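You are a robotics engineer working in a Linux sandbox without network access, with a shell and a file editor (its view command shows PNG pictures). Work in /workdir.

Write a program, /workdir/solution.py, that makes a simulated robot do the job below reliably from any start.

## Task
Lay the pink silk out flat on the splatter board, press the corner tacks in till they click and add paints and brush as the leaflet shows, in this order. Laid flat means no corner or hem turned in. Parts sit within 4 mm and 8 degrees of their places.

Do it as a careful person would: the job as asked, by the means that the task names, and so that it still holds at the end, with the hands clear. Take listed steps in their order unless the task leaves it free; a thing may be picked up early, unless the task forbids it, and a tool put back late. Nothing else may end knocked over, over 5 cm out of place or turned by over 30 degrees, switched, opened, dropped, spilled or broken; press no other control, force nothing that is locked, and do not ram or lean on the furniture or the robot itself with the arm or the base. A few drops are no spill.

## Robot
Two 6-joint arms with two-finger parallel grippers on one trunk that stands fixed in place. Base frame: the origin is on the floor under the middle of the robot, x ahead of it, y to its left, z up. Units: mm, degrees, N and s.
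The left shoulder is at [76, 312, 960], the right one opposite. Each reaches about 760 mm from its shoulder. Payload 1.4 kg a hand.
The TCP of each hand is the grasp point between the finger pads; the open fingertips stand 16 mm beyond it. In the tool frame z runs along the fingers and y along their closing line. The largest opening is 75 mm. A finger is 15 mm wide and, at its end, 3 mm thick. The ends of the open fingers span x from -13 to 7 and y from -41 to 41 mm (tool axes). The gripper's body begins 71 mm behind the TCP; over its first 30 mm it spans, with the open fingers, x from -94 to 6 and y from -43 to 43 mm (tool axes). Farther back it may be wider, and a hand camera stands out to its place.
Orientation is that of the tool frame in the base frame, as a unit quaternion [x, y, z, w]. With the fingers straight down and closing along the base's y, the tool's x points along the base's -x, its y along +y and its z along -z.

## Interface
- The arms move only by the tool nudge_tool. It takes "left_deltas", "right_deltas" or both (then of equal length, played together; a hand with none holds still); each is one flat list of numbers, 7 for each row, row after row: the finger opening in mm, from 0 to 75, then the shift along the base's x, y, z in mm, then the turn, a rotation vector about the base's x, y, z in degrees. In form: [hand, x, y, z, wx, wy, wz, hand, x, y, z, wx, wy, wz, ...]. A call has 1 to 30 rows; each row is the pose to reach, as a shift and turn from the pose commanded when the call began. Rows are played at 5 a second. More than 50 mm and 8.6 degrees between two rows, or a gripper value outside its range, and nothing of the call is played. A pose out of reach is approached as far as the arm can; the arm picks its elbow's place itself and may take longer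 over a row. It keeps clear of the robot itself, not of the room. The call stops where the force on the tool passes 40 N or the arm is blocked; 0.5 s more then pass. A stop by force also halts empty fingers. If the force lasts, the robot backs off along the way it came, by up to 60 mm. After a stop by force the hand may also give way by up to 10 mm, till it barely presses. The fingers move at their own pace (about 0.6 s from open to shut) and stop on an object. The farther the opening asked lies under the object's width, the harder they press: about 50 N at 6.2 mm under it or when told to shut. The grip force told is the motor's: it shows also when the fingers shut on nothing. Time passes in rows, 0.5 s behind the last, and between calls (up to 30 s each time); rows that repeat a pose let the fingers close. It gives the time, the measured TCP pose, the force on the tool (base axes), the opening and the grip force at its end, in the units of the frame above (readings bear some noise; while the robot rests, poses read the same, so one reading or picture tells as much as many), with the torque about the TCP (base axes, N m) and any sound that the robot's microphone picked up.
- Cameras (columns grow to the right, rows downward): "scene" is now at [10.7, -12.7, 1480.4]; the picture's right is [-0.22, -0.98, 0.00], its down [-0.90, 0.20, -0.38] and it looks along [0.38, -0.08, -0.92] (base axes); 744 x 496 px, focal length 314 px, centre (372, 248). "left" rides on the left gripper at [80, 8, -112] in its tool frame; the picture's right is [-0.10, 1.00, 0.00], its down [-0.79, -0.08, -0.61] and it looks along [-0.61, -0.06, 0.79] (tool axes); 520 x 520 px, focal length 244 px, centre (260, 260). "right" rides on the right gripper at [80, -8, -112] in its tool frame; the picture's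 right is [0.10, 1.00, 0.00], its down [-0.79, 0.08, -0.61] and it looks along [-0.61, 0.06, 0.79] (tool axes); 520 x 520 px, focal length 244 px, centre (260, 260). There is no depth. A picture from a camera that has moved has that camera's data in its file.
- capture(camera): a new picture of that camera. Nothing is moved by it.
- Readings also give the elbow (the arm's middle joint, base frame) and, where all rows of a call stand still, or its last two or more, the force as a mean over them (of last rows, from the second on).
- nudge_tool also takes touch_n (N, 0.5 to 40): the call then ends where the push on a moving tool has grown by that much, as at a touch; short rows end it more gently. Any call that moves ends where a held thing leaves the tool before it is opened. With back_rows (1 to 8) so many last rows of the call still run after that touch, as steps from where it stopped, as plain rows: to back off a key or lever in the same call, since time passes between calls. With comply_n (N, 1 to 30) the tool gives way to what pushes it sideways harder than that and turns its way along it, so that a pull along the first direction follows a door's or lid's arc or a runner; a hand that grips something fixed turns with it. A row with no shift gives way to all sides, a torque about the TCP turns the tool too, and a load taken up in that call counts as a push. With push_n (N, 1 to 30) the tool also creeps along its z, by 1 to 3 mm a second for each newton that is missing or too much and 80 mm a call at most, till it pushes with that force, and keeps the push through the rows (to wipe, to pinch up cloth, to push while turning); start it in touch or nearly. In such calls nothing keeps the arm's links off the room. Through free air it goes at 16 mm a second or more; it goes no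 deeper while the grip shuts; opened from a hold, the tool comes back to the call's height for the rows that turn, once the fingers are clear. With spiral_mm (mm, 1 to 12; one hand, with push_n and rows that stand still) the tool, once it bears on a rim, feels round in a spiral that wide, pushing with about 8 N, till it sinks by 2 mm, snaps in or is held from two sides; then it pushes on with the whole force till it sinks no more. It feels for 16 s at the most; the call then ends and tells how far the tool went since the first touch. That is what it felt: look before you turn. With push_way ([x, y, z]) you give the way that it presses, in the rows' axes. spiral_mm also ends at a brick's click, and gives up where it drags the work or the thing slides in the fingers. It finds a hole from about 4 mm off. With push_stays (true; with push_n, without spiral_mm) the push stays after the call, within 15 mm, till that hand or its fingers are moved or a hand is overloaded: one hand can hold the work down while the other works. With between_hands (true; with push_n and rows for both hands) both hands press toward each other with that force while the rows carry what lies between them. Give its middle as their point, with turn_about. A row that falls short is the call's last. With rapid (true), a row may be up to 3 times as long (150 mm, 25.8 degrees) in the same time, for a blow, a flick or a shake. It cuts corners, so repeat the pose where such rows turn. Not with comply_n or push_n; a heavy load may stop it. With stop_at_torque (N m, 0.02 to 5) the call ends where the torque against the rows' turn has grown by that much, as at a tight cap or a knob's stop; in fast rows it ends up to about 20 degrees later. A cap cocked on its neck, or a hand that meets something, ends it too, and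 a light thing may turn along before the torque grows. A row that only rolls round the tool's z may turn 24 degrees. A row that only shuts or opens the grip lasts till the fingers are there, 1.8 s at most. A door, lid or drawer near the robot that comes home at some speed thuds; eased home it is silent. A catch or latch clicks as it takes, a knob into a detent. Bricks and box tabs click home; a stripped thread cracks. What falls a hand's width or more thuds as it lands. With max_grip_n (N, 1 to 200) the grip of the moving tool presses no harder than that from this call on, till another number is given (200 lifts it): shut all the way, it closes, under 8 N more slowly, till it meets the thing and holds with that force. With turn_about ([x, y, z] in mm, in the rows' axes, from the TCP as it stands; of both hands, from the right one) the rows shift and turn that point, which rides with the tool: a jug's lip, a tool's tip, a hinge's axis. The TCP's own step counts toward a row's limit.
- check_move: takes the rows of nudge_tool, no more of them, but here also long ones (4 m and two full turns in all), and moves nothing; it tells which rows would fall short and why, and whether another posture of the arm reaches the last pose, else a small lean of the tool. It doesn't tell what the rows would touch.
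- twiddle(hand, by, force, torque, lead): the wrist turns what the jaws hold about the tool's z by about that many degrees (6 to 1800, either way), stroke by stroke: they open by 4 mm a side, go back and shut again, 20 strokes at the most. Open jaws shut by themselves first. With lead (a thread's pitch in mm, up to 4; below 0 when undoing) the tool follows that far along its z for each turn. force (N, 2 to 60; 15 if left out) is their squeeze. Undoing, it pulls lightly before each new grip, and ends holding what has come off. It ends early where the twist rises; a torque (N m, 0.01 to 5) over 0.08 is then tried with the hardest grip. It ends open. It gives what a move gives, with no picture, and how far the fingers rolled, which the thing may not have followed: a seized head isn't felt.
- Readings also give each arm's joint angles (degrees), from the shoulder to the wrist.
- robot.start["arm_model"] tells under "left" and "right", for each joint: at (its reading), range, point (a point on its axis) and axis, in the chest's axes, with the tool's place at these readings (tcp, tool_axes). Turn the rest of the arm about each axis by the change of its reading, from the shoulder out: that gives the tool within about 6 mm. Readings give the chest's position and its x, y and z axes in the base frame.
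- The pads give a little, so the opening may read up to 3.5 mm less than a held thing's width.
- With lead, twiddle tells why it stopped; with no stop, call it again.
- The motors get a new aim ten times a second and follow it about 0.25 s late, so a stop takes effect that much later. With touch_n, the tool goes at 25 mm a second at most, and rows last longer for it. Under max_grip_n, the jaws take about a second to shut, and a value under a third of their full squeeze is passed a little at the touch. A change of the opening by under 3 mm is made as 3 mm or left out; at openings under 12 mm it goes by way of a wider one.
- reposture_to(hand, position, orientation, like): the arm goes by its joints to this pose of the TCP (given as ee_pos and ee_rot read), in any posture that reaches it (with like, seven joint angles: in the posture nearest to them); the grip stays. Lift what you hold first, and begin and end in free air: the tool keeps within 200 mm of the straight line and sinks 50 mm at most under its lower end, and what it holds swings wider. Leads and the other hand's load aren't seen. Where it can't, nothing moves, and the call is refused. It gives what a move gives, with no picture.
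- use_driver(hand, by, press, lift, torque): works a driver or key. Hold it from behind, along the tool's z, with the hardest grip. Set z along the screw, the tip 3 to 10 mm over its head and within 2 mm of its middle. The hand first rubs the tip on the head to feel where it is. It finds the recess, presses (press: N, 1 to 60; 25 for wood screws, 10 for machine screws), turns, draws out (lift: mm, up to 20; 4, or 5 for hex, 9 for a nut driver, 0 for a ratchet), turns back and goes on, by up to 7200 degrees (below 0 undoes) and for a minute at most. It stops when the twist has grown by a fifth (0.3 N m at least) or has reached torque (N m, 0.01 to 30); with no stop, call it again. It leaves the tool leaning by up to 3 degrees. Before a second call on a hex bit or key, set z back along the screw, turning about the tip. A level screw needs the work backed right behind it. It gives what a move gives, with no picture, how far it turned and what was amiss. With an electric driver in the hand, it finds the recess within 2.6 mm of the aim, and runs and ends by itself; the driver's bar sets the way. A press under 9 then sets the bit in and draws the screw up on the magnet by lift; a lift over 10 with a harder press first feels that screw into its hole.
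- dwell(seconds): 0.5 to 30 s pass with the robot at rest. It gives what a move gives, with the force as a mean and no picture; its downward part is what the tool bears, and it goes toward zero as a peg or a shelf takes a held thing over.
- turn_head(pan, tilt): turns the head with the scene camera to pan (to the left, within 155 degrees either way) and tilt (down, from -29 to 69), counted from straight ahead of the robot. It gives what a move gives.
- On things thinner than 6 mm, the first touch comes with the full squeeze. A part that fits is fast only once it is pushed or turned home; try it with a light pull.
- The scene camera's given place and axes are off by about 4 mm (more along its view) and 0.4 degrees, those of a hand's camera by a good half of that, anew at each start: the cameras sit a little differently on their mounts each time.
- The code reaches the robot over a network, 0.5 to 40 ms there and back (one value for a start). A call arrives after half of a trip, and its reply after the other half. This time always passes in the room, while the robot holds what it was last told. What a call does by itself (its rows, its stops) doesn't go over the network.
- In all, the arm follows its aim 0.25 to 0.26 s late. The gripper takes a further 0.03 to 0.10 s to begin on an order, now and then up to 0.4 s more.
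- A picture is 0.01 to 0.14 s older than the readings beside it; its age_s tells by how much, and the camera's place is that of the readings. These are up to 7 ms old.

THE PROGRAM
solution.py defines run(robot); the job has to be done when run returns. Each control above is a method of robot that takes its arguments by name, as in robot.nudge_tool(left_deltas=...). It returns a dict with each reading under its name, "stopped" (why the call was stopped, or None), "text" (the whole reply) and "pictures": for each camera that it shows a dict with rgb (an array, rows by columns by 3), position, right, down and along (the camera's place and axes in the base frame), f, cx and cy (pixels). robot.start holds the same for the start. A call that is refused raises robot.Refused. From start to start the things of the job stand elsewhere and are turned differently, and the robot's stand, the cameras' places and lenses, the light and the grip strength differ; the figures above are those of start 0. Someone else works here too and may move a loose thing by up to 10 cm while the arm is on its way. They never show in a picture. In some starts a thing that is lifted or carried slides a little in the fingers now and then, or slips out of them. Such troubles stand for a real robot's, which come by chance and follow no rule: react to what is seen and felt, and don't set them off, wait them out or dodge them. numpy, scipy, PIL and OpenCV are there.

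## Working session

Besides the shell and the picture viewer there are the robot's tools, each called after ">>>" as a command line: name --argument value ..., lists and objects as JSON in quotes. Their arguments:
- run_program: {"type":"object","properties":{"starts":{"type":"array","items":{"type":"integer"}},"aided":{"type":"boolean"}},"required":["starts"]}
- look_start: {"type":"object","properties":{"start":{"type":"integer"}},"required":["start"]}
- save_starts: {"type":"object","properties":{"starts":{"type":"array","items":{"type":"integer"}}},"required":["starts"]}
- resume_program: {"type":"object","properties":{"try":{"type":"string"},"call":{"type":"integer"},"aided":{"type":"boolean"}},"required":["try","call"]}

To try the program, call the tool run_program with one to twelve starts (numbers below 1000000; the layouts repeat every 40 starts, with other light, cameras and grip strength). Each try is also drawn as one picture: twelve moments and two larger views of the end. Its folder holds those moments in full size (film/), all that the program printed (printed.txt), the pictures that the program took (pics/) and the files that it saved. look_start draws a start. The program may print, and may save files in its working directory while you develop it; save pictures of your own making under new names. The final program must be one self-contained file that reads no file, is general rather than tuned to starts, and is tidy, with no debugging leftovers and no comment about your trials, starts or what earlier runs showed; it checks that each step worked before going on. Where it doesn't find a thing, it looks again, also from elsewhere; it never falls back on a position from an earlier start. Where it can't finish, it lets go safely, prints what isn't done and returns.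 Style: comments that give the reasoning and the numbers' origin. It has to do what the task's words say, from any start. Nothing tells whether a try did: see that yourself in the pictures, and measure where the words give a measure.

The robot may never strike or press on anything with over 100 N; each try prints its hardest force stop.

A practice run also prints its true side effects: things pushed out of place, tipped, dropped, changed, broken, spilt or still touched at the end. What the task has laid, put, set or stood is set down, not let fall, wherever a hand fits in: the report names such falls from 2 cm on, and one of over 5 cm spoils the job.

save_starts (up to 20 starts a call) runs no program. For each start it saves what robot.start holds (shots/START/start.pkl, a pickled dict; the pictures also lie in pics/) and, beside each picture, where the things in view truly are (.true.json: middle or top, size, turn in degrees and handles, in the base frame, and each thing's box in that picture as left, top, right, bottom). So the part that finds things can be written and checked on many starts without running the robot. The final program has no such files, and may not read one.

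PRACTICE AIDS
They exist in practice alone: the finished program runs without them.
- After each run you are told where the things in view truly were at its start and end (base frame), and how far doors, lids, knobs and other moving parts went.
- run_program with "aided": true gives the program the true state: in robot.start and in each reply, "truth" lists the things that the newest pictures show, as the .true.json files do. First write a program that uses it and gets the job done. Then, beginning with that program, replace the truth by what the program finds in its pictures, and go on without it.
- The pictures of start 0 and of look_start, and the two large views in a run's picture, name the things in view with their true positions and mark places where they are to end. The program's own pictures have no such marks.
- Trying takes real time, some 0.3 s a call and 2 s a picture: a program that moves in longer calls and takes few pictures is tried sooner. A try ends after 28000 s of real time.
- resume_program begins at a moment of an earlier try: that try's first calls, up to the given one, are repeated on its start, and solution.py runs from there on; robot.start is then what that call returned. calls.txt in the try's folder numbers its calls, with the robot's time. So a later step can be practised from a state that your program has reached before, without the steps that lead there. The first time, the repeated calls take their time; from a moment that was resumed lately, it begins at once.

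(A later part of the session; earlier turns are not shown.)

>>> run_program --starts '[0]' --aided true

```text
start 0: the program ran to its end; ended at 21 s after 32 calls; force stops 0; side effects: none; picture: runs/004_start0/film.png
truly, at the start (base frame, mm): pink silk middle [463.0, -441.0, 757.0], its own corners [[489.0, -379.0, 740.0], [502.0, -508.0, 740.0], [393.0, -540.0, 740.0], [397.0, -328.0, 742.0]], 43% lying open; splatter board top [500.0, -140.0, 760.0], turned -90.0 degrees; red paint pot middle [499.0, 256.0, 760.0], turned 24.0 degrees; blue paint pot middle [633.0, 201.0, 760.0], turned 178.0 degrees; black paint pot middle [697.0, 285.0, 760.0], turned 103.0 degrees; yellow paint pot middle [531.0, 157.0, 760.0], turned -98.0 degrees; white splatter brush middle [566.0, 332.0, 754.0], turned -102.0 degrees; silk tack middle [299.0, 144.0, 759.0], turned 63.0 degrees; silk tack middle [399.0, 263.0, 764.0], turned -133.0 degrees; silk tack middle [398.0, 114.0, 757.0], turned 9.0 degrees; silk tack middle [594.0, 128.0, 756.0], turned 37.0 degrees; tack block middle [390.0, 205.0, 749.0], turned -90.0 degrees; brush rest middle [560.0, 334.0, 747.0], turned -102.0 degrees
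truly, at the end (base frame, mm): pink silk middle [463.0, -441.0, 757.0], its own corners [[489.0, -379.0, 740.0], [502.0, -508.0, 740.0], [393.0, -540.0, 740.0], [397.0, -328.0, 742.0]], 43% lying open; splatter board top [500.0, -140.0, 760.0], turned -90.0 degrees; red paint pot middle [499.0, 256.0, 760.0], turned 24.0 degrees; blue paint pot middle [633.0, 201.0, 760.0], turned 178.0 degrees; black paint pot middle [697.0, 285.0, 760.0], turned 103.0 degrees; yellow paint pot middle [531.0, 157.0, 760.0], turned -98.0 degrees; white splatter brush middle [566.0, 332.0, 754.0], turned -102.0 degrees; silk tack middle [299.0, 144.0, 759.0], turned 63.0 degrees; silk tack middle [398.0, 114.0, 757.0], turned 9.0 degrees; silk tack middle [594.0, 128.0, 756.0], turned 37.0 degrees; tack block middle [390.0, 205.0, 749.0], turned -90.0 degrees; brush rest middle [560.0, 334.0, 747.0], turned -102.0 degrees; splatter board leaflet middle [853.0, 4.0, 873.0], turned -107.0 degrees
0, 40.0], 'yaw': 178.0, 'tilt': 0, 'foot_top_z': [740.0, 780.0]}, {'name': 'black paint pot', 'centre': [697.0, 285.0, 760.0], 'size': [36.0, 36.0, 40.0], 'yaw': 103.0, 'tilt': 0, 'foot_top_z': [740.0, 780.0]}, {'name': 'yellow paint pot', 'centre': [531.0, 157.0, 760.0], 'size': [36.0, 36.0, 40.0], 'yaw': -98.0, 'tilt': 0, 'foot_top_z': [740.0, 780.0]}, {'name': 'white splatter brush', 'centre': [566.0, 332.0, 754.0], 'size': [12.0, 12.0, 162.0], 'yaw': -102.0, 'tilt': 90, 'foot_top_z': [747.0, 761.0]}, {'name': 'silk tack', 'centre': [299.0, 144.0, 759.0], 'size': [38.0, 38.0, 39.0], 'yaw': 63.0, 'tilt': 0, 'foot_top_z': [740.0, 779.0]}, {'name': 'silk tack', 'centre': [399.0, 263.0, 764.0], 'size': [38.0, 38.0, 39.0], 'yaw': -133.0, 'tilt': 6, 'foot_top_z': [742.0, 786.0]}, {'name': 'silk tack',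 'centre': [398.0, 114.0, 757.0], 'size': [38.0, 38.0, 39.0], 'yaw': 9.0, 'tilt': 40, 'foot_top_z': [728.0, 786.0]}, {'name': 'silk tack', 'centre': [594.0, 128.0, 756.0], 'size': [38.0, 38.0, 39.0], 'yaw': 37.0, 'tilt': 35, 'foot_top_z': [725.0, 787.0]}, {'name': 'brush rest', 'centre': [560.0, 334.0, 747.0], 'size': [32.0, 100.0, 14.0], 'yaw': -102.0, 'tilt': 0, 'foot_top_z': [740.0, 754.0]}, {'name': 'tack block', 'centre': [390.0, 205.0, 749.0], 'size': [110.0, 110.0, 18.0], 'yaw': -90.0, 'tilt': 0, 'foot_top_z': [740.0, 758.0]}, {'name': 'splatter board leaflet', 'centre': [853.0, 4.0, 873.0], 'size': [420.0, 193.0, 265.0], 'yaw': -107.0, 'tilt': 0, 'foot_top_z': [740.0, 1005.0]}], 'pictures': {}}
GO left [480, 30, 820] 1.3294329643249512 []
t: 21.4
left_ee_pos: [488.3, 61.4, 827.6]
left_ee_rot: [0.003, 1.0, -0.006, 0.01]
left_ft_force: [-1.9, 0.8, 0.1]
left_wrist_torque: [-0.01, -0.11, -0.01]
left_gripper_width: 74.9
left_grasp_force: 0.0
left_joint angles: [26.8, 74.2, 0.0, 21.1, 83.3, 89.8, 26.4]
left_elbow: [304.9, 177.1, 1032.0]
left hand out of reach, approached as far as the arm can: row 7 (row 7: joint 4 at its end (1 is at the shoulder); short by 36.0 mm and 0.0 degrees)
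right_ee_pos: [249.8, -477.1, 997.9]
right_ee_rot: [0.002, 1.0, 0.003, 0.0]
right_ft_force: [0.3, 0.5, 0.3]
right_wrist_torque: [0.01, -0.06, -0.02]
right_gripper_width: 74.9
right_grasp_force: 0.2
right_joint angles: [-37.3, 4.9, 0.0, 95.4, 79.9, 89.8, -37.1]
right_elbow: [94.1, -325.9, 1222.7]
left joints allow a turn about the tool's z of: [0.0, -90.0]
chest position: [-0.0, -0.0, 959.9]
chest axes: [[1.0, 0.0, 0.0], [0.0, 1.0, 0.0], [0.0, 0.0, 1.0]]
head pan, tilt: [-9.9, 54.9]
```

```bash
cd /workdir; ls -R runs/004_start0; cut -c1-330 runs/004_start0/printed.txt | grep -v -E "^(chest|head|left_(ft|wr|gr|el)|right_(ft|wr|gr|el))" | head -90; cut -c1-150 runs/004_start0/calls.txt | head
```

```text
runs/004_start0:
calls.txt
film
film.png
pics
printed.txt
solution.py

runs/004_start0/film:
00_0s.png
01_0s.png
02_4s.png
03_4s.png
04_9s.png
05_9s.png
06_15s.png
07_15s.png
08_21s.png
09_21s.png
10_21s.png
11_21s.png

runs/004_start0/pics:
000_left.json
000_left.png
000_right.json
000_right.png
000_scene.json
000_scene.png
004_scene.json
004_scene.png
007_right.json
007_right.png
010_right.json
010_right.png
014_right.json
014_right.png
022_left.json
022_left.png
025_left.json
025_left.png
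028_left.json
028_left.png
031_left.json
031_left.png
035_left.json
035_left.png
/workdir/runs/004_start0 ['.link', 'solution.py', 'printed.txt', 'pics'] True 3.13.15 (main, Aug  5 2026, 12:25:43) [GCC 15.3.0]
dict_keys(['stopped', 'text', 't', 'left_ee_pos', 'left_ee_rot', 'left_ft_force', 'left_wrist_torque', 'left_gripper_width', 'left_grasp_force', 'left_joint angles', 'left_elbow', 'right_ee_pos', 'right_ee_rot', 'right_ft_force', 'right_wrist_torque', 'right_gripper_width', 'right_grasp_force', 'right_joint angles', 'right_elbow
{'stopped': None, 'text': 'every row is in reach', 'every row is in reach': '', 'truth': [{'name': 'pink silk', 'centre': [463.0, -441.0, 757.0], 'corners': [[352.0, -459.0, 751.0], [502.0, -508.0, 740.0], [536.0, -414.0, 740.0], [397.0, -328.0, 742.0]], 'top_z': 795.0, 'own_corners': [[489.0, -379.0, 740.0], [502.0, -508.0, 740
GO right [250, -480, 1000] 1.2787563800811768 []
t: 2.4
left_ee_pos: [248.7, 480.1, 974.8]
left_ee_rot: [-0.001, 1.0, 0.003, 0.002]
left_joint angles: [-37.7, 4.3, 0.0, 101.2, 73.9, 90.1, -37.6]
right_ee_pos: [248.5, -480.6, 999.7]
right_ee_rot: [0.0, 1.0, -0.005, 0.0]
right_joint angles: [-37.6, 4.6, 0.0, 95.3, 79.7, 90.4, -37.6]
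right joints allow a turn about the tool's z of: [170.0, -80.0]
t: 3.5
left_ee_pos: [248.7, 480.1, 974.8]
left_ee_rot: [-0.001, 1.0, 0.003, 0.002]
left_joint angles: [-37.7, 4.3, 0.0, 101.2, 73.9, 90.1, -37.6]
right_ee_pos: [248.6, -480.8, 999.7]
right_ee_rot: [0.001, 1.0, -0.005, 0.001]
right_joint angles: [-37.6, 4.6, 0.0, 95.3, 79.7, 90.4, -37.5]
taken
[{'name': 'pink silk', 'centre': [463.0, -441.0, 757.0], 'corners': [[352.0, -459.0, 751.0], [502.0, -508.0, 740.0], [536.0, -414.0, 740.0], [397.0, -328.0, 742.0]], 'top_z': 795.0, 'own_corners': [[489.0, -379.0, 740.0], [502.0, -508.0, 740.0], [393.0, -540.0, 740.0], [397.0, -328.0, 742.0]], 'lies_open': 0.43}, {'name': 'splat
{'stopped': None, 'text': 'right hand would fall short: row 6 (row 6: joint 4 at its end (1 is at the shoulder); short by 17.0 mm and 2.0 degrees; no clear posture reaches the last pose from here; it does with the tool turned by [-14.0, 0.0, 5.0] degrees about the base axes)', 'right hand would fall short': 'row 6 (row 6: joint 
GO right [420, -440, 860] 1.1538681983947754 []
t: 5.2
left_ee_pos: [248.6, 480.2, 974.8]
left_ee_rot: [-0.001, 1.0, 0.003, 0.002]
left_joint angles: [-37.7, 4.3, 0.0, 101.2, 73.9, 90.1, -37.6]
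right_ee_pos: [408.5, -442.3, 872.7]
right_ee_rot: [0.004, 0.988, 0.006, -0.151]
right_joint angles: [-18.2, 54.1, 0.0, 55.4, 87.2, 94.7, -17.1]
right hand out of reach, approached as far as the arm can: row 6 (row 6: joint 4 at its end (1 is at the shoulder); short by 17.0 mm and 2.0 degrees)
right joints allow a turn about the tool's z of: [140.0, -100.0]
{'stopped': None, 'text': 'right hand would fall short: row 4, 5, 6, 7, 8 (row 4: joint 4 at its end (1 is at the shoulder); short by 28.0 mm and 1.0 degrees; no clear posture reaches the last pose from here; it does with the tool turned by [10.0, -11.0, -5.0] degrees about the base axes)', 'right hand would fall short': 'row 4,
GO right [400, -140, 900] 0.9206454753875732 []
t: 6.6
left_ee_pos: [248.8, 480.0, 974.8]
left_ee_rot: [-0.001, 1.0, 0.003, 0.002]
left_joint angles: [-37.6, 4.3, 0.0, 101.2, 73.9, 90.1, -37.6]
right_ee_pos: [405.7, -328.6, 874.3]
right_ee_rot: [-0.003, 0.983, 0.0, -0.183]
right_joint angles: [-3.6, 51.1, 0.0, 62.5, 87.5, 91.3, -3.8]
right hand out of reach, approached as far as the arm can: row 4 (row 4: joint 4 at its end (1 is at the shoulder); short by 38.0 mm and 1.0 degrees)
right joints allow a turn about the tool's z of: [120.0, -110.0]
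{'stopped': None, 'text': 'right hand would fall short: row 10, 11 (row 10: the arm is stretched; short by 38.0 mm and 6.0 degrees; no clear posture reaches the last pose from here; it does with the tool turned by [17.0, -19.0, 16.0] degrees about the base axes)', 'right hand would fall short': 'row 10, 11 (row 10: the arm is st
GO right [700, -60, 930] 1.4598197937011719 []
t: 8.9
left_ee_pos: [248.6, 480.2, 974.8]
left_ee_rot: [-0.001, 1.0, 0.003, 0.002]
left_joint angles: [-37.7, 4.3, 0.0, 101.2, 73.9, 90.1, -37.6]
right_ee_pos: [641.1, -112.3, 923.1]
right_ee_rot: [-0.066, 0.947, 0.036, 0.312]
right_joint angles: [18.6, 68.3, 0.0, 15.9, 59.5, 94.8, 9.1]
right hand out of reach, approached as far as the arm can: row 9 (row 9: the arm is stretched; short by 4.0 mm and 1.0 degrees)
right joints allow a turn about the tool's z of: [110.0, -130.0]
{'stopped': None, 'text': 'every row is in reach', 'every row is in reach': '', 'truth': [{'name': 'pink silk', 'centre': [463.0, -441.0, 757.0], 'corners': [[352.0, -459.0, 751.0], [502.0, -508.0, 740.0], [536.0, -414.0, 740.0], [397.0, -328.0, 742.0]], 'top_z': 795.0, 'own_corners': [[489.0, -379.0, 740.0], [502.0, -508.0, 740
GO right [250, -480, 1000] 2.0062999725341797 []
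t: 12.3
left_ee_pos: [248.8, 480.1, 974.8]
left_ee_rot: [-0.001, 1.0, 0.003, 0.002]
left_joint angles: [-37.7, 4.3, 0.0, 101.2, 73.9, 90.1, -37.6]
right_ee_pos: [249.5, -476.4, 997.5]
right_ee_rot: [0.003, 1.0, 0.004, -0.001]
right_joint angles: [-37.3, 4.9, 0.0, 95.5, 79.9, 89.7, -36.9]
right joints allow a turn about the tool's z of: [170.0, -80.0]
{'stopped': None, 'text': 'every row is in reach', 'every row is in reach': '', 'truth': [{'name': 'pink silk', 'centre': [463.0, -441.0, 757.0], 'corners': [[352.0, -459.0, 751.0], [502.0, -508.0, 740.0], [536.0, -414.0, 740.0], [397.0, -328.0, 742.0]], 'top_z': 795.0, 'own_corners': [[489.0, -379.0, 740.0], [502.0, -508.0, 740
GO left [300, 144, 900] 1.3377602100372314 []
t: 14.6
left_ee_pos: [296.7, 145.7, 900.4]
left_ee_rot: [0.0, 1.0, -0.001, -0.002]
left_joint angles: [28.7, 13.3, 0.0, 108.1, 58.7, 89.8, 28.7]
right_ee_pos: [249.6, -476.9, 997.5]
right_ee_rot: [0.002, 1.0, 0.004, -0.001]
right_joint angles: [-37.3, 4.9, 0.0, 95.5, 79.9, 89.8, -37.1]
left joints allow a turn about the tool's z of: [150.0, -90.0]
{'stopped': None, 'text': 'every row is in reach', 'every row is in reach': '', 'truth': [{'name': 'pink silk', 'centre': [463.0, -441.0, 757.0], 'corners': [[352.0, -459.0, 751.0], [502.0, -508.0, 740.0], [536.0, -414.0, 740.0], [397.0, -328.0, 742.0]], 'top_z': 795.0, 'own_corners': [[489.0, -379.0, 740.0], [502.0, -508.0, 740
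GO left [300, 144, 820] 0.6459929943084717 []
t: 15.7
left_ee_pos: [305.5, 141.1, 824.5]
left_ee_rot: [0.0, 1.0, -0.004, 0.005]
left_joint angles: [28.7, 21.7, 0.0, 115.9, 41.7, 90.0, 28.7]
right_ee_pos: [249.7, -476.8, 997.6]
right_ee_rot: [0.002, 1.0, 0.004, -0.001]
right_joint angles: [-37.3, 4.9, 0.0, 95.5, 79.9, 89.8, -37.1]
left joints allow a turn about the tool's z of: [150.0, -90.0]
{'stopped': None, 'text': 'every row is in reach', 'every row is in reach': '', 'truth': [{'name': 'pink silk', 'centre': [463.0, -441.0, 757.0], 'corners': [[352.0, -459.0, 751.0], [502.0, -508.0, 740.0], [536.0, -414.0, 740.0], [397.0, -328.0, 742.0]], 'top_z': 795.0, 'own_corners': [[489.0, -379.0, 740.0], [502.0, -508.0, 740
GO left [398, 114, 820] 0.6465098857879639 []
t: 16.8
left_ee_pos: [394.4, 113.9, 818.0]
left_ee_rot: [0.0, 1.0, 0.002, -0.001]
left_joint angles: [26.2, 40.6, 0.0, 87.1, 52.5, 90.1, 26.3]
1 0.0 s check_move
2 2.4 s nudge_tool
3 3.5 s turn_head
4 3.5 s capture
5 3.5 s check_move
6 5.2 s nudge_tool
7 5.2 s capture
8 5.3 s check_move
9 6.6 s nudge_tool
10 6.6 s capture
```

View /workdir/runs/004_start0/film.png

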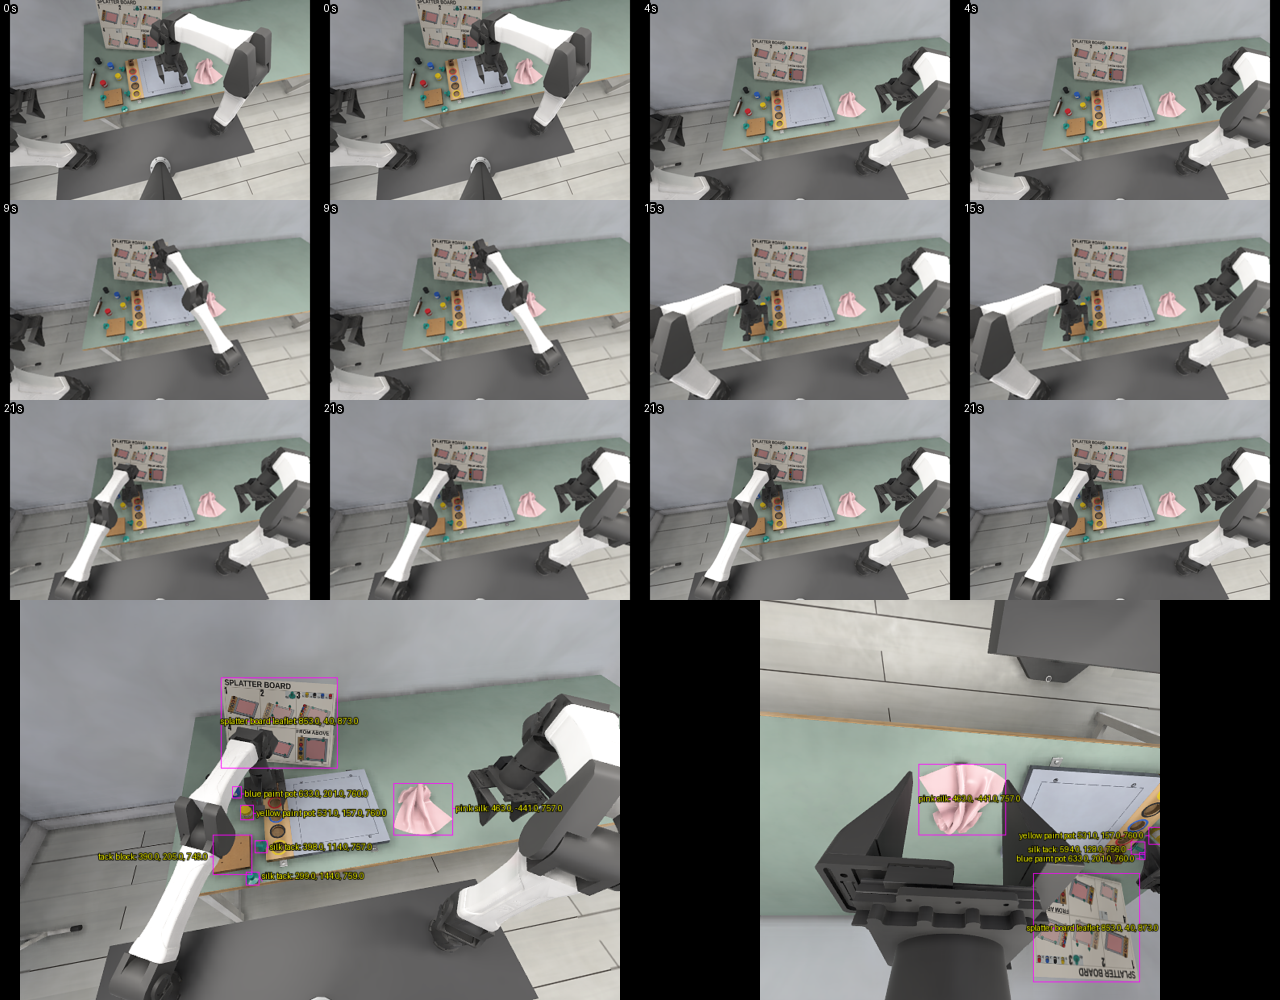

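```bash
cd /workdir; cat > dev/mont.py <<'E'
#!/usr/bin/env python3
"""mont.py out cols scale file[:x0,y0,x1,y1] ...   hand pictures are shown as taken"""
import sys,cv2,numpy as np,os
out,cols,sc=sys.argv[1],int(sys.argv[2]),float(sys.argv[3])
ims=[]
for a in sys.argv[4:]:
    f,*c=a.split(':')
    im=cv2.imread(f)
    if c and c[0]:
        x0,y0,x1,y1=map(int,c[0].split(','));im=im[y0:y1,x0:x1]
    if len(c)>1: im=im[::-1,::-1]
    im=cv2.resize(im,None,fx=sc,fy=sc,interpolation=cv2.INTER_CUBIC if sc>1 else cv2.INTER_AREA)
    cv2.putText(im,os.path.basename(f)[:-4],(3,12),0,.45,(0,0,255),1)
    ims.append(im)
h=max(i.shape[0] for i in ims);w=max(i.shape[1] for i in ims)
rows=(len(ims)+cols-1)//cols
m=np.zeros((rows*h,cols*w,3),np.uint8)
for k,i in enumerate(ims): m[k//cols*h:k//cols*h+i.shape[0],k%cols*w:k%cols*w+i.shape[1]]=i
cv2.imwrite(out,m)
E
chmod +x dev/mont.py; P=runs/004_start0/pics; dev/mont.py v/a.png 3 1 $P/007_right.png $P/010_right.png $P/014_right.png::r $P/022_left.png $P/025_left.png $P/028_left.png $P/031_left.png $P/035_left.png; dev/mont.py v/b.png 1 4 $P/004_scene.png:170,80,550,360
```

```text
(no output)
```

View /workdir/v/a.png

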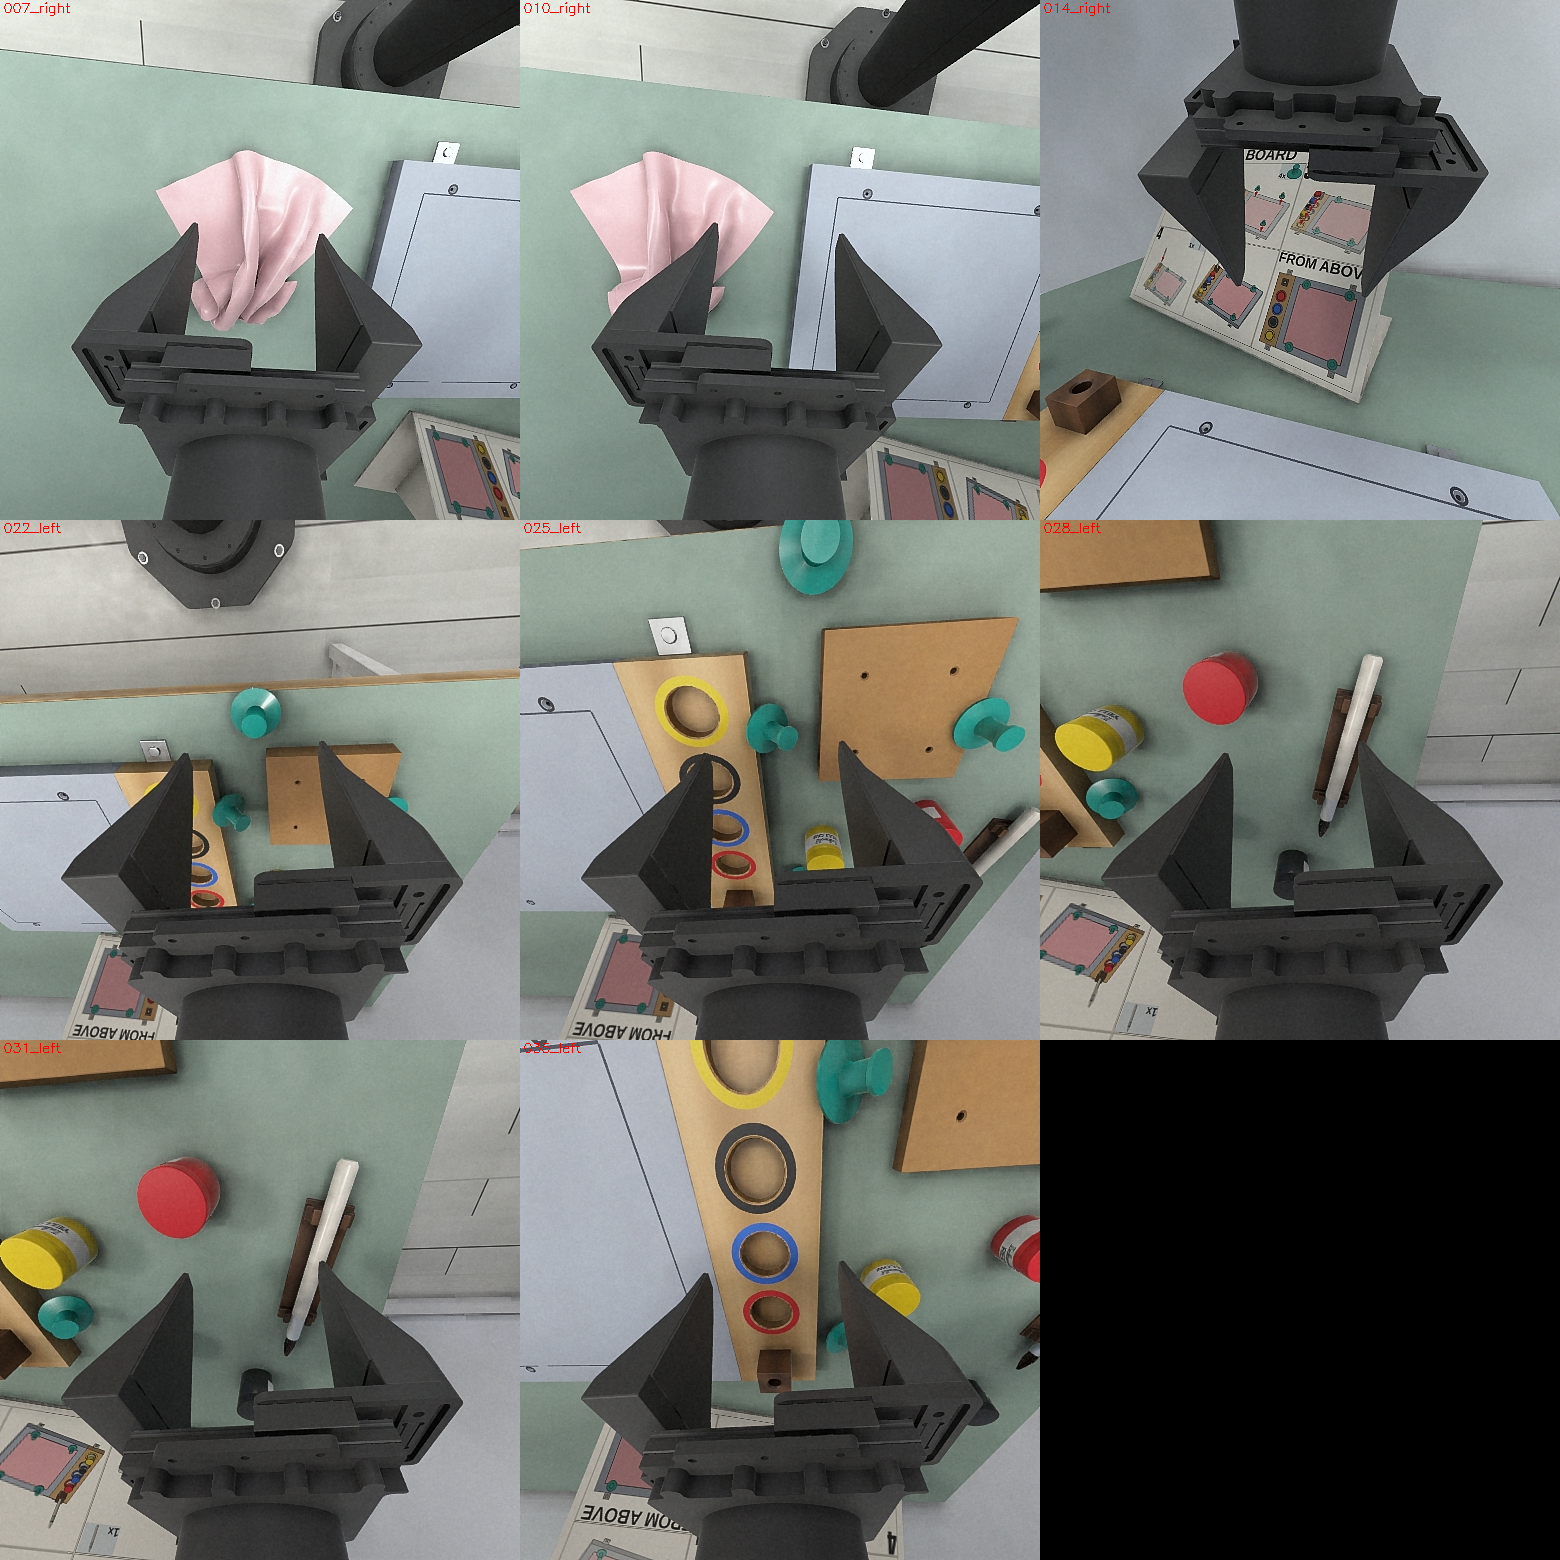

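View /workdir/v/b.png

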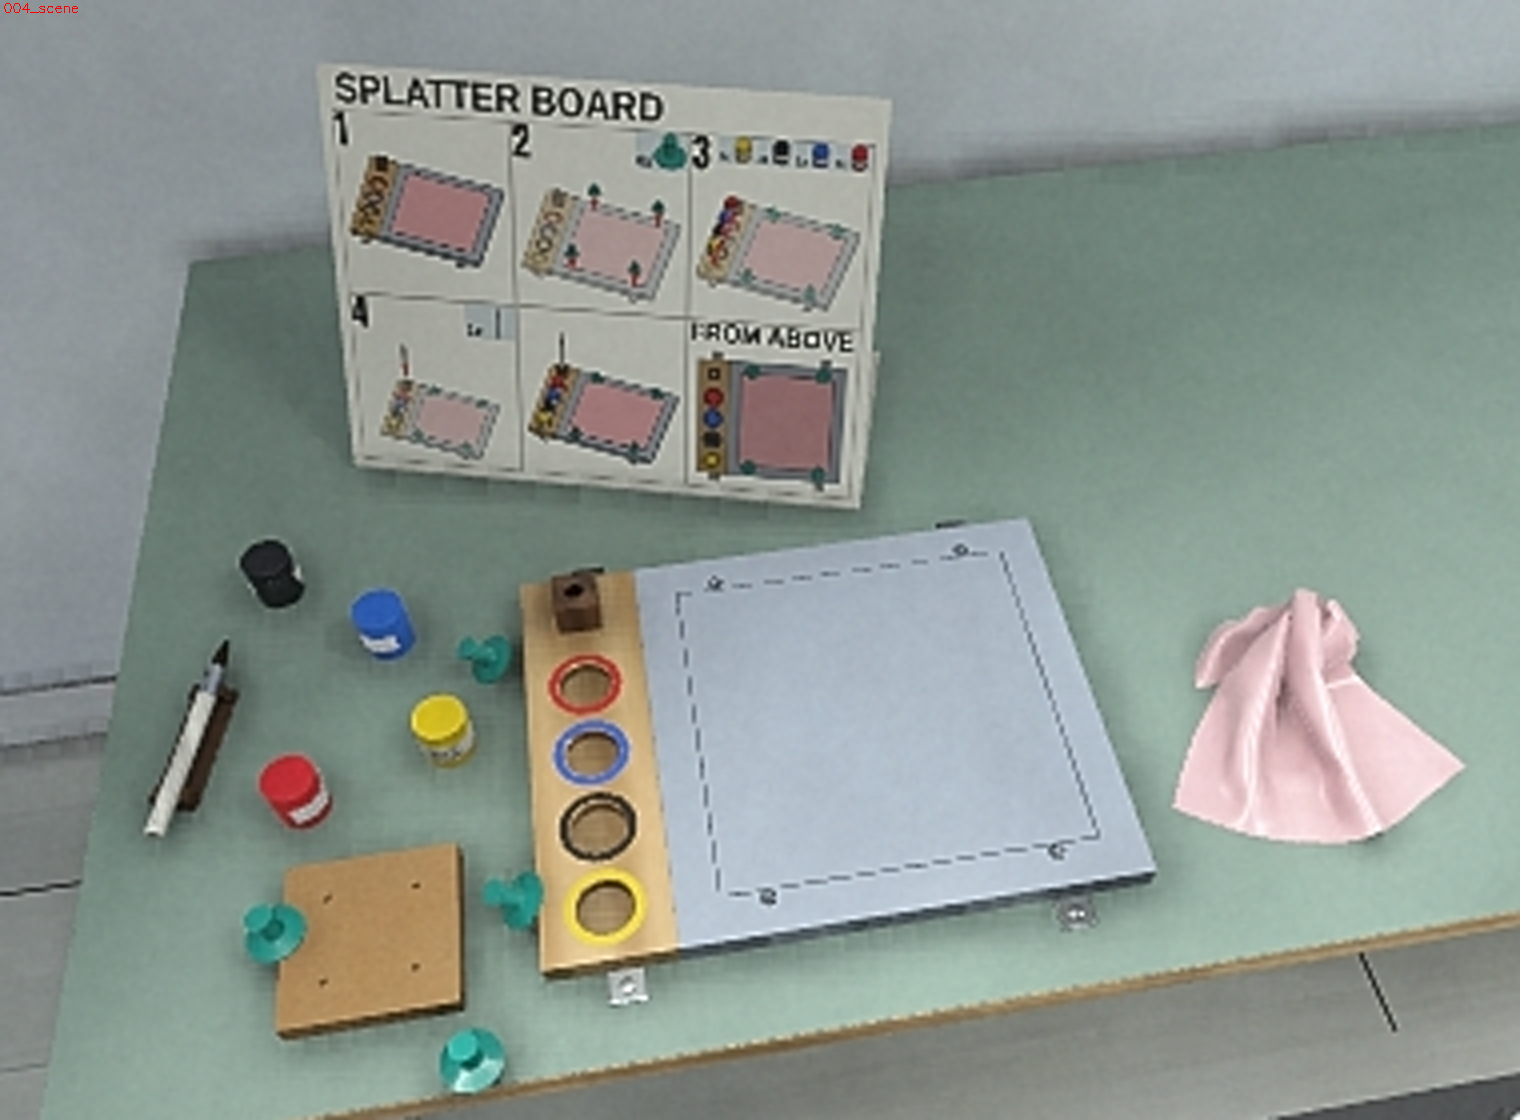

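```bash
cd /workdir; ls; cat > dev/kin0.py <<'E'
import pickle,numpy as np
from scipy.spatial.transform import Rotation as Rot
np.set_printoptions(precision=2,suppress=True,linewidth=150)
for s in [0,1,2]:
  d=pickle.load(open(f'shots/{s}/start.pkl','rb'))
  for h in ['left','right']:
    m=d['arm_model'][h]
    q=np.array([0,0,0,90,90,90,0.])
    R=np.eye(3);t=np.zeros(3)
    out=[]
    for i in range(7):
        a=np.array(m['axis'][i]);p=np.array(m['point'][i])
        out.append((R@p+t,R@a))
        if i==2: continue
        Ri=Rot.from_rotvec(a/np.linalg.norm(a)*np.radians(q[i]-m['at'][i])).as_matrix()
        t=t+R@(p-Ri@p);R=R@Ri
    if s==0:
        for o in out: print(h,*o)
    print(h,'tcp',R@m['tcp']+t,(R@np.array(m['tool_axes']).T).ravel())
for s in range(40):
  d=pickle.load(open(f'shots/{s}/start.pkl','rb'))
  print(s,d['chest position'],d['left_ee_pos'],d['right_ee_pos'],d['head pan, tilt'],[d['pictures'][c]['f'] for c in d['pictures']],d['pictures']['scene']['position'],end=' ')
  for h in ['left','right']:
    R=Rot.from_quat(d[h+'_ee_rot']).as_matrix();p=d['pictures'][h]
    print((R.T@(p['position']-d[h+'_ee_pos'])).round(0),end=' ')
  print()
E
python3 dev/kin0.py | head -34; P=runs/004_start0/pics; dev/mont.py v/a.png 2 6 $P/028_left.png:0,380,150,520:r $P/014_right.png:290,180,440,320:r
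```

```text
dev
pics
runs
shots
solution.py
start0
v
left [ 60.  300.  -40.9] [ 0.  0. -1.]
left [ 79.96 300.     0.  ] [0. 1. 0.]
left [ 79.96 300.     0.  ] [0. 0. 0.]
left [ 80.   300.   263.96] [ 0.  1. -0.]
left [324.98 299.92 323.97] [ 0.  1. -0.]
left [364.5  300.02 249.94] [ 1.  0. -0.]
left [324.98 300.02 214.67] [0. 0. 1.]
left tcp [281.04 299.97  83.68] [-1.  0. -0.  0.  1. -0.  0. -0. -1.]
right [  60.  -300.   -40.9] [0. 0. 1.]
right [  79.98 -299.96    0.  ] [-0.  1.  0.]
right [  79.98 -299.96    0.  ] [0. 0. 0.]
right [  80.03 -300.03  264.05] [-0.  1.  0.]
right [ 325.08 -299.94  323.95] [-0.  1.  0.]
right [ 364.54 -300.04  249.94] [-1. -0.  0.]
right [ 324.99 -299.92  214.65] [-0. -0. -1.]
right tcp [ 281.07 -299.98   83.69] [-1. -0. -0. -0.  1. -0.  0. -0. -1.]
left tcp [280.97 300.06  83.71] [-1.  0. -0. -0.  1.  0.  0.  0. -1.]
right tcp [ 280.97 -300.01   83.71] [-1. -0.  0. -0.  1. -0. -0. -0. -1.]
left tcp [280.96 300.02  83.69] [-1. -0. -0. -0.  1. -0.  0. -0. -1.]
right tcp [ 281.   -300.03   83.68] [-1. -0. -0. -0.  1. -0. -0. -0. -1.]
0 [-0.0, -0.0, 959.9] [248.5, 480.1, 974.8] [305.7, -132.0, 975.6] [-12.7, 67.4] [314.4, 244.3, 244.3] [  10.7  -12.7 1480.4] [  81.    7. -112.] [  81.   -9. -113.] 
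1 [0.1, 0.0, 960.1] [225.2, 499.2, 1030.8] [270.0, -32.8, 976.0] [-5.4, 63.1] [348.6, 244.3, 244.3] [  17.3   -5.9 1485. ] [  80.    8. -112.] [  81.   -8. -113.] 
2 [-0.1, -0.0, 959.9] [328.7, 435.0, 976.2] [268.2, 43.0, 976.4] [15.5, 65.1] [278.6, 244.3, 244.3] [  12.9   16.3 1482.8] [  79.    8. -112.] [  78.   -8. -112.] 
3 [-0.0, 0.1, 959.7] [208.7, 515.5, 973.7] [271.1, -17.1, 975.8] [14.5, 67.9] [280.4, 244.3, 244.3] [   9.7   14.4 1479.9] [  79.    7. -110.] [  81.   -9. -113.] 
4 [-0.0, -0.1, 960.0] [206.3, 511.5, 1020.9] [271.9, -31.3, 975.7] [0.3, 59.5] [319.0, 244.3, 244.3] [  21.8    0.4 1489.1] [  80.    9. -112.] [  81.   -6. -113.] 
5 [0.1, 0.1, 959.9] [262.4, 461.2, 975.1] [316.9, -105.6, 975.6] [-14.9, 64.8] [305.8, 244.3, 244.3] [  13.4  -15.9 1483. ] [  79.    7. -112.] [  79.  -10. -113.] 
6 [-0.2, -0.3, 959.9] [206.9, 516.5, 973.8] [270.9, -39.9, 975.6] [-7.4, 68.8] [306.2, 244.3, 244.3] [   9.9   -7.3 1479. ] [  79.    9. -112.] [  78.   -7. -113.] 
7 [0.0, 0.0, 960.1] [299.0, 145.3, 976.0] [305.7, -136.5, 999.2] [-13.4, 60.4] [345.6, 244.3, 244.3] [  18.9  -15.5 1488. ] [  80.    9. -112.] [  80.   -7. -113.] 
8 [0.1, -0.1, 960.2] [178.4, 531.5, 974.0] [271.7, -17.3, 975.9] [-3.3, 65.0] [332.5, 244.3, 244.3] [  15.6   -3.6 1481.9] [  80.    8. -111.] [  78.   -7. -112.] 
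9 [0.0, -0.1, 960.1] [336.2, 342.5, 975.1] [269.1, -40.4, 975.8] [-1.8, 61.5] [327.4, 244.3, 244.3] [  19.4   -2.1 1486.8] [  80.    7. -112.] [  81.   -9. -112.] 
10 [-0.1, -0.2, 960.0] [307.9, 242.8, 1019.1] [272.8, -21.1, 975.1] [3.2, 62.6] [298.2, 244.3, 244.3] [  18.1    3.7 1485.5] [  79.    8. -112.] [  78.   -8. -113.] 
11 [0.1, -0.1, 960.1] [357.5, 246.0, 975.0] [267.1, -57.9, 975.1] [-8.1, 60.2] [343.0, 244.3, 244.3] [  20.3   -9.5 1488.2] [  79.    8. -112.] [  78.   -7. -112.] 
12 [-0.0, -0.2, 959.8] [237.7, 492.2, 974.9] [268.3, -55.8, 975.1] [-17.0, 65.1] [278.4, 244.3, 244.3] [  12.4  -17.8 1482.7] [  79.    9. -112.] [  79.   -7. -112.] 
13 [0.1, 0.0, 960.0] [219.0, 507.6, 974.6] [263.7, -66.2, 974.7] [-4.4, 62.1] [386.3, 244.3, 244.3] [  18.6   -4.9 1486.1] [  80.    8. -112.] [  81.   -7. -112.] 
```

View /workdir/v/a.png

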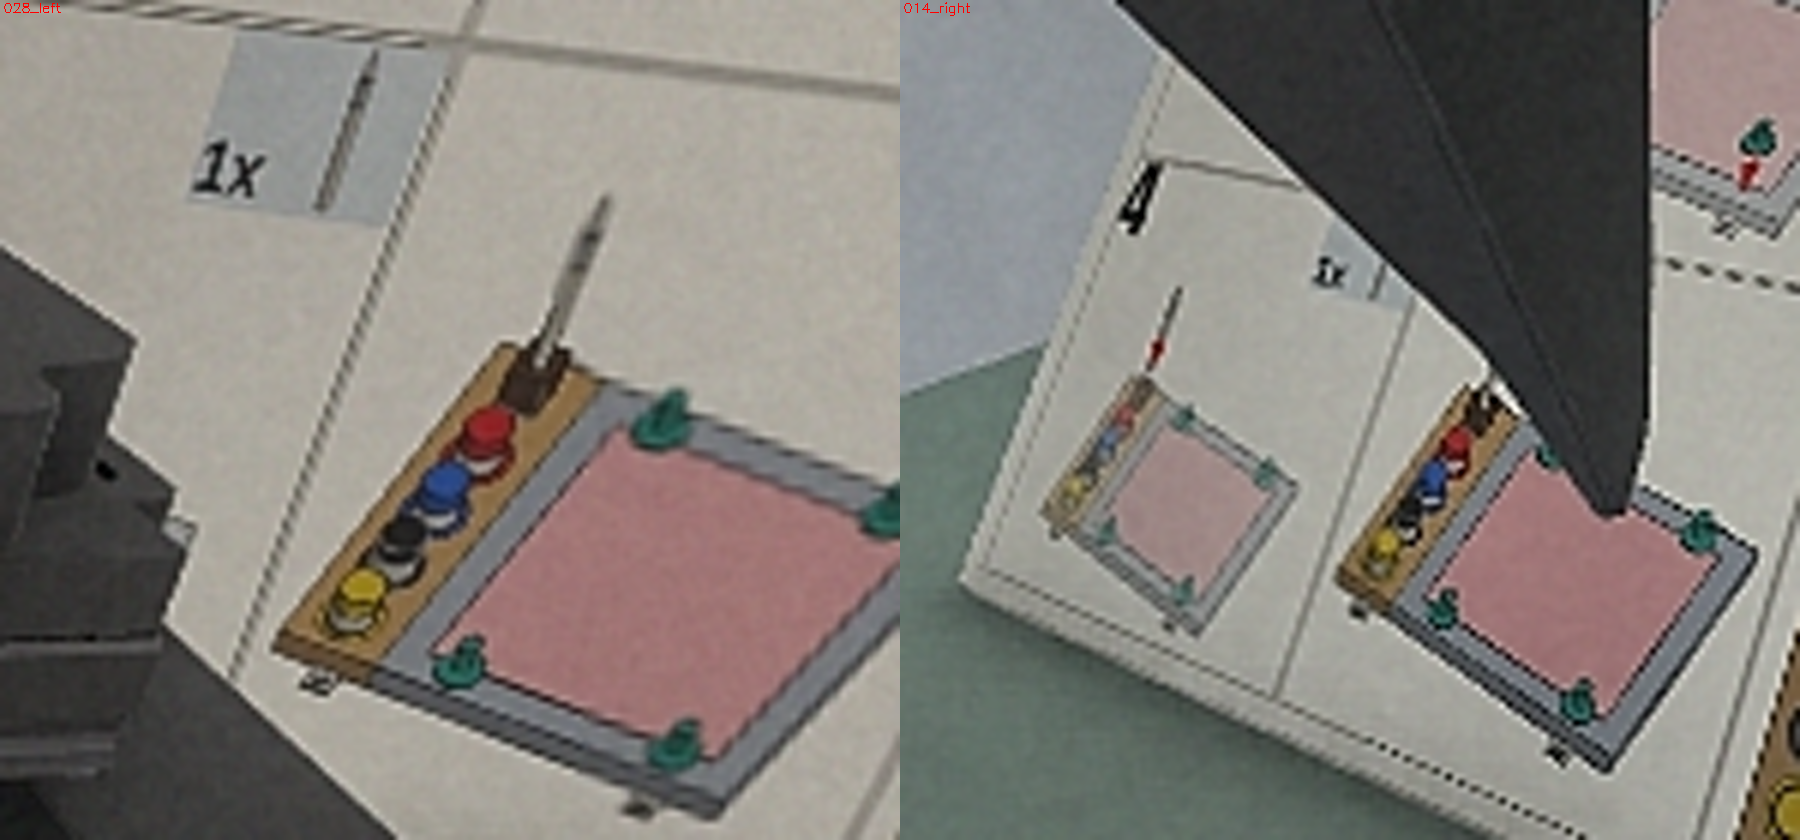

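```bash
cd /workdir
cat > dev/k.py <<'E'
import numpy as np, pickle, time
from scipy.spatial.transform import Rotation as Rot
np.set_printoptions(precision=2,suppress=True,linewidth=170)
DOWN=np.diag([-1.,1,-1])
def rx(a): c,s=np.cos(np.radians(a)),np.sin(np.radians(a)); return np.array([[1,0,0],[0,c,-s],[0,s,c]])
def ry(a): c,s=np.cos(np.radians(a)),np.sin(np.radians(a)); return np.array([[c,0,s],[0,1,0],[-s,0,c]])
def rz(a): c,s=np.cos(np.radians(a)),np.sin(np.radians(a)); return np.array([[c,-s,0],[s,c,0],[0,0,1]])
BASE={'left':np.array([60,300,960.]),'right':np.array([60,-300,960.])}
WT=np.array([44,0,166.3])
def uni(h,q):
    s=1 if h=='left' else -1
    return np.array([-s*q[0],q[1],q[3],q[4],s*(q[5]-90),s*q[6]])
def fk(h,a):
    p2=a[1];p3=p2+a[2]-90;p4=p3+a[3]-90
    W=BASE[h]+rz(a[0])@(np.array([20,0,0])+ry(p2)@[0,0,264]+ry(p3)@[245,0,60]+ry(p4)@[0,0,-74])
    R=rz(a[0])@ry(p4)@rx(a[4])@rz(a[5])@DOWN
    return W+R@WT,R
def ik(h,p,R):
    W=p-R@WT-BASE[h]
    a1=np.degrees(np.arctan2(W[1],W[0]))
    M=rz(-a1)@R@DOWN
    a5=np.degrees(np.arcsin(np.clip(-M[1,2],-1,1)));p4=np.degrees(np.arctan2(M[0,2],M[2,2]));a6=np.degrees(np.arctan2(M[1,0],M[1,1]))
    x=np.hypot(W[0],W[1])-20+74*np.sin(np.radians(p4));z=W[2]+74*np.cos(np.radians(p4))
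    L=np.hypot(245,60);d=np.hypot(x,z)
    if d>264+L-1: return None
    b=np.degrees(np.arccos((d*d-264**2-L*L)/(2*264*L)))
    a2=np.degrees(np.arctan2(x,z))-np.degrees(np.arctan2(L*np.sin(np.radians(b)),264+L*np.cos(np.radians(b))))
    a3=b+np.degrees(np.arctan2(60,245))
    return np.array([a1,a2,a3,p4+180-a2-a3,a5,a6])
def ok(h,p,R):
    a=ik(h,p,R)
    return a is not None and a[2]>28 and abs(a[3])<85 and abs(a[4])<85 and abs(a[5])<114
def tool(yaw=0,lean=0,roll=0): return rz(yaw)@ry(-lean)@rz(roll)@DOWN
def rv(R): return Rot.from_matrix(R).as_rotvec(degrees=True)
def rm(w): return Rot.from_rotvec(w,degrees=True).as_matrix()
class Rob:
    def __init__(s,robot):
        s.robot=robot;s.r=robot.start;s.log=[]
        s.cmd={h:s.meas(h) for h in BASE};s.g={h:75 for h in BASE}
    def meas(s,h): return np.array(s.r[h+'_ee_pos']),Rot.from_quat(s.r[h+'_ee_rot']).as_matrix()
    def go(s,h,p,R,g=None,hold=0,step=40,**kw):
        if g is not None: s.g[h]=g
        p=np.array(p,float);p0,R0=s.cmd[h];d=p-p0;w=rv(R@R0.T)
        n=int(max(np.linalg.norm(d)/step,np.linalg.norm(w)/7))+1
        rows=[float(x) for i in list(range(1,n+1))+[n]*hold for x in [s.g[h],*(d*i/n),*(w*i/n)]]
        s.r=s.robot.nudge_tool(**{h+'_deltas':rows},**kw);s.cmd[h]=(p,R)
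        if 'out of reach' in s.r['text'] or s.r['stopped']:
            print('SHORT',s.r['stopped'],[l for l in s.r['text'].split('\n') if 'reach' in l]);s.cmd[h]=s.meas(h)
        return s.r
    def err(s,h):
        m=s.meas(h);a=ik(h,*s.cmd[h]);b=ik(h,*m)
        return f"dp {m[0]-s.cmd[h][0]} dq {uni(h,s.r[h+'_joint angles'])-a} F {s.r[h+'_ft_force']}"
    def pic(s,c,tag=''):
        p=s.robot.capture(camera=c)['pictures'][c]
        s.log.append(dict(cam=c,pic=p,tag=tag,r={k:v for k,v in s.r.items() if k!='pictures'},cmd=dict(s.cmd)))
        return p
    def save(s): pickle.dump(s.log,open('log.pkl','wb'))
E
cat > solution.py <<'E'
import sys; sys.path.insert(0,'/workdir/dev')
from k import *
def run(robot):
    r=Rob(robot)
    B=np.array([t for t in robot.start['truth'] if t['name']=='pink silk'][0]['centre'])+[37,301,3]
    print('board',B)
    rng=np.random.default_rng(1)
    park={'right':([230,-520,1000],tool(-30)),'left':([200,520,1000],tool(30))}
    for h in park: r.go(h,*park[h])
    for pan,tilt in [(-5,58),(15,50),(-25,66)]:
        r.r=robot.turn_head(pan=pan,tilt=tilt); r.pic('scene')
    for h in ['right','left']:
        n=0
        while n<20:
            aim=B+[rng.uniform(-100,100),rng.uniform(-60,200),0]
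            az=np.degrees(np.arctan2(*(aim-BASE[h])[1::-1]))
            R=tool(az+rng.uniform(-50,50),rng.uniform(-10,30),rng.uniform(-70,70))
            v=R@[-0.35,0,0.94]
            z=rng.uniform(850,950); c=R@[80,0,-112]
            p=aim+v*((z+c[2]-760)/v[2])-c
            p0,R0=r.cmd[h];w=rv(R@R0.T)
            if p[0]<170 or not all(ok(h,p0+(p-p0)*t,rm(w*t)@R0) for t in np.linspace(0.1,1,10)): continue
            r.go(h,p,R,hold=1); print(h,p,r.err(h))
            if n<3:
                r.r=robot.dwell(seconds=2); print('   dwell',r.err(h))
            r.pic(h); n+=1
        for g in [40,20,0,75]:
            r.go(h,*r.cmd[h],g=g,hold=1); r.pic(h,f'g{g}'); print(g,r.r[h+'_gripper_width'])
        p=np.array([330,150 if h=='left' else -150,900.]);R=tool(0,10)
        r.go(h,p,R)
        for ax in range(3):
            for d in [1]*5+[-1]*10+[1]*5:
                p=p.copy();p[ax]+=d*1.5
                r.go(h,p,R);print('step',p,r.meas(h)[0],r.err(h))
            if h=='left': break
        r.go(h,*park[h])
    r.save()
E
```

```text
(no output)
```

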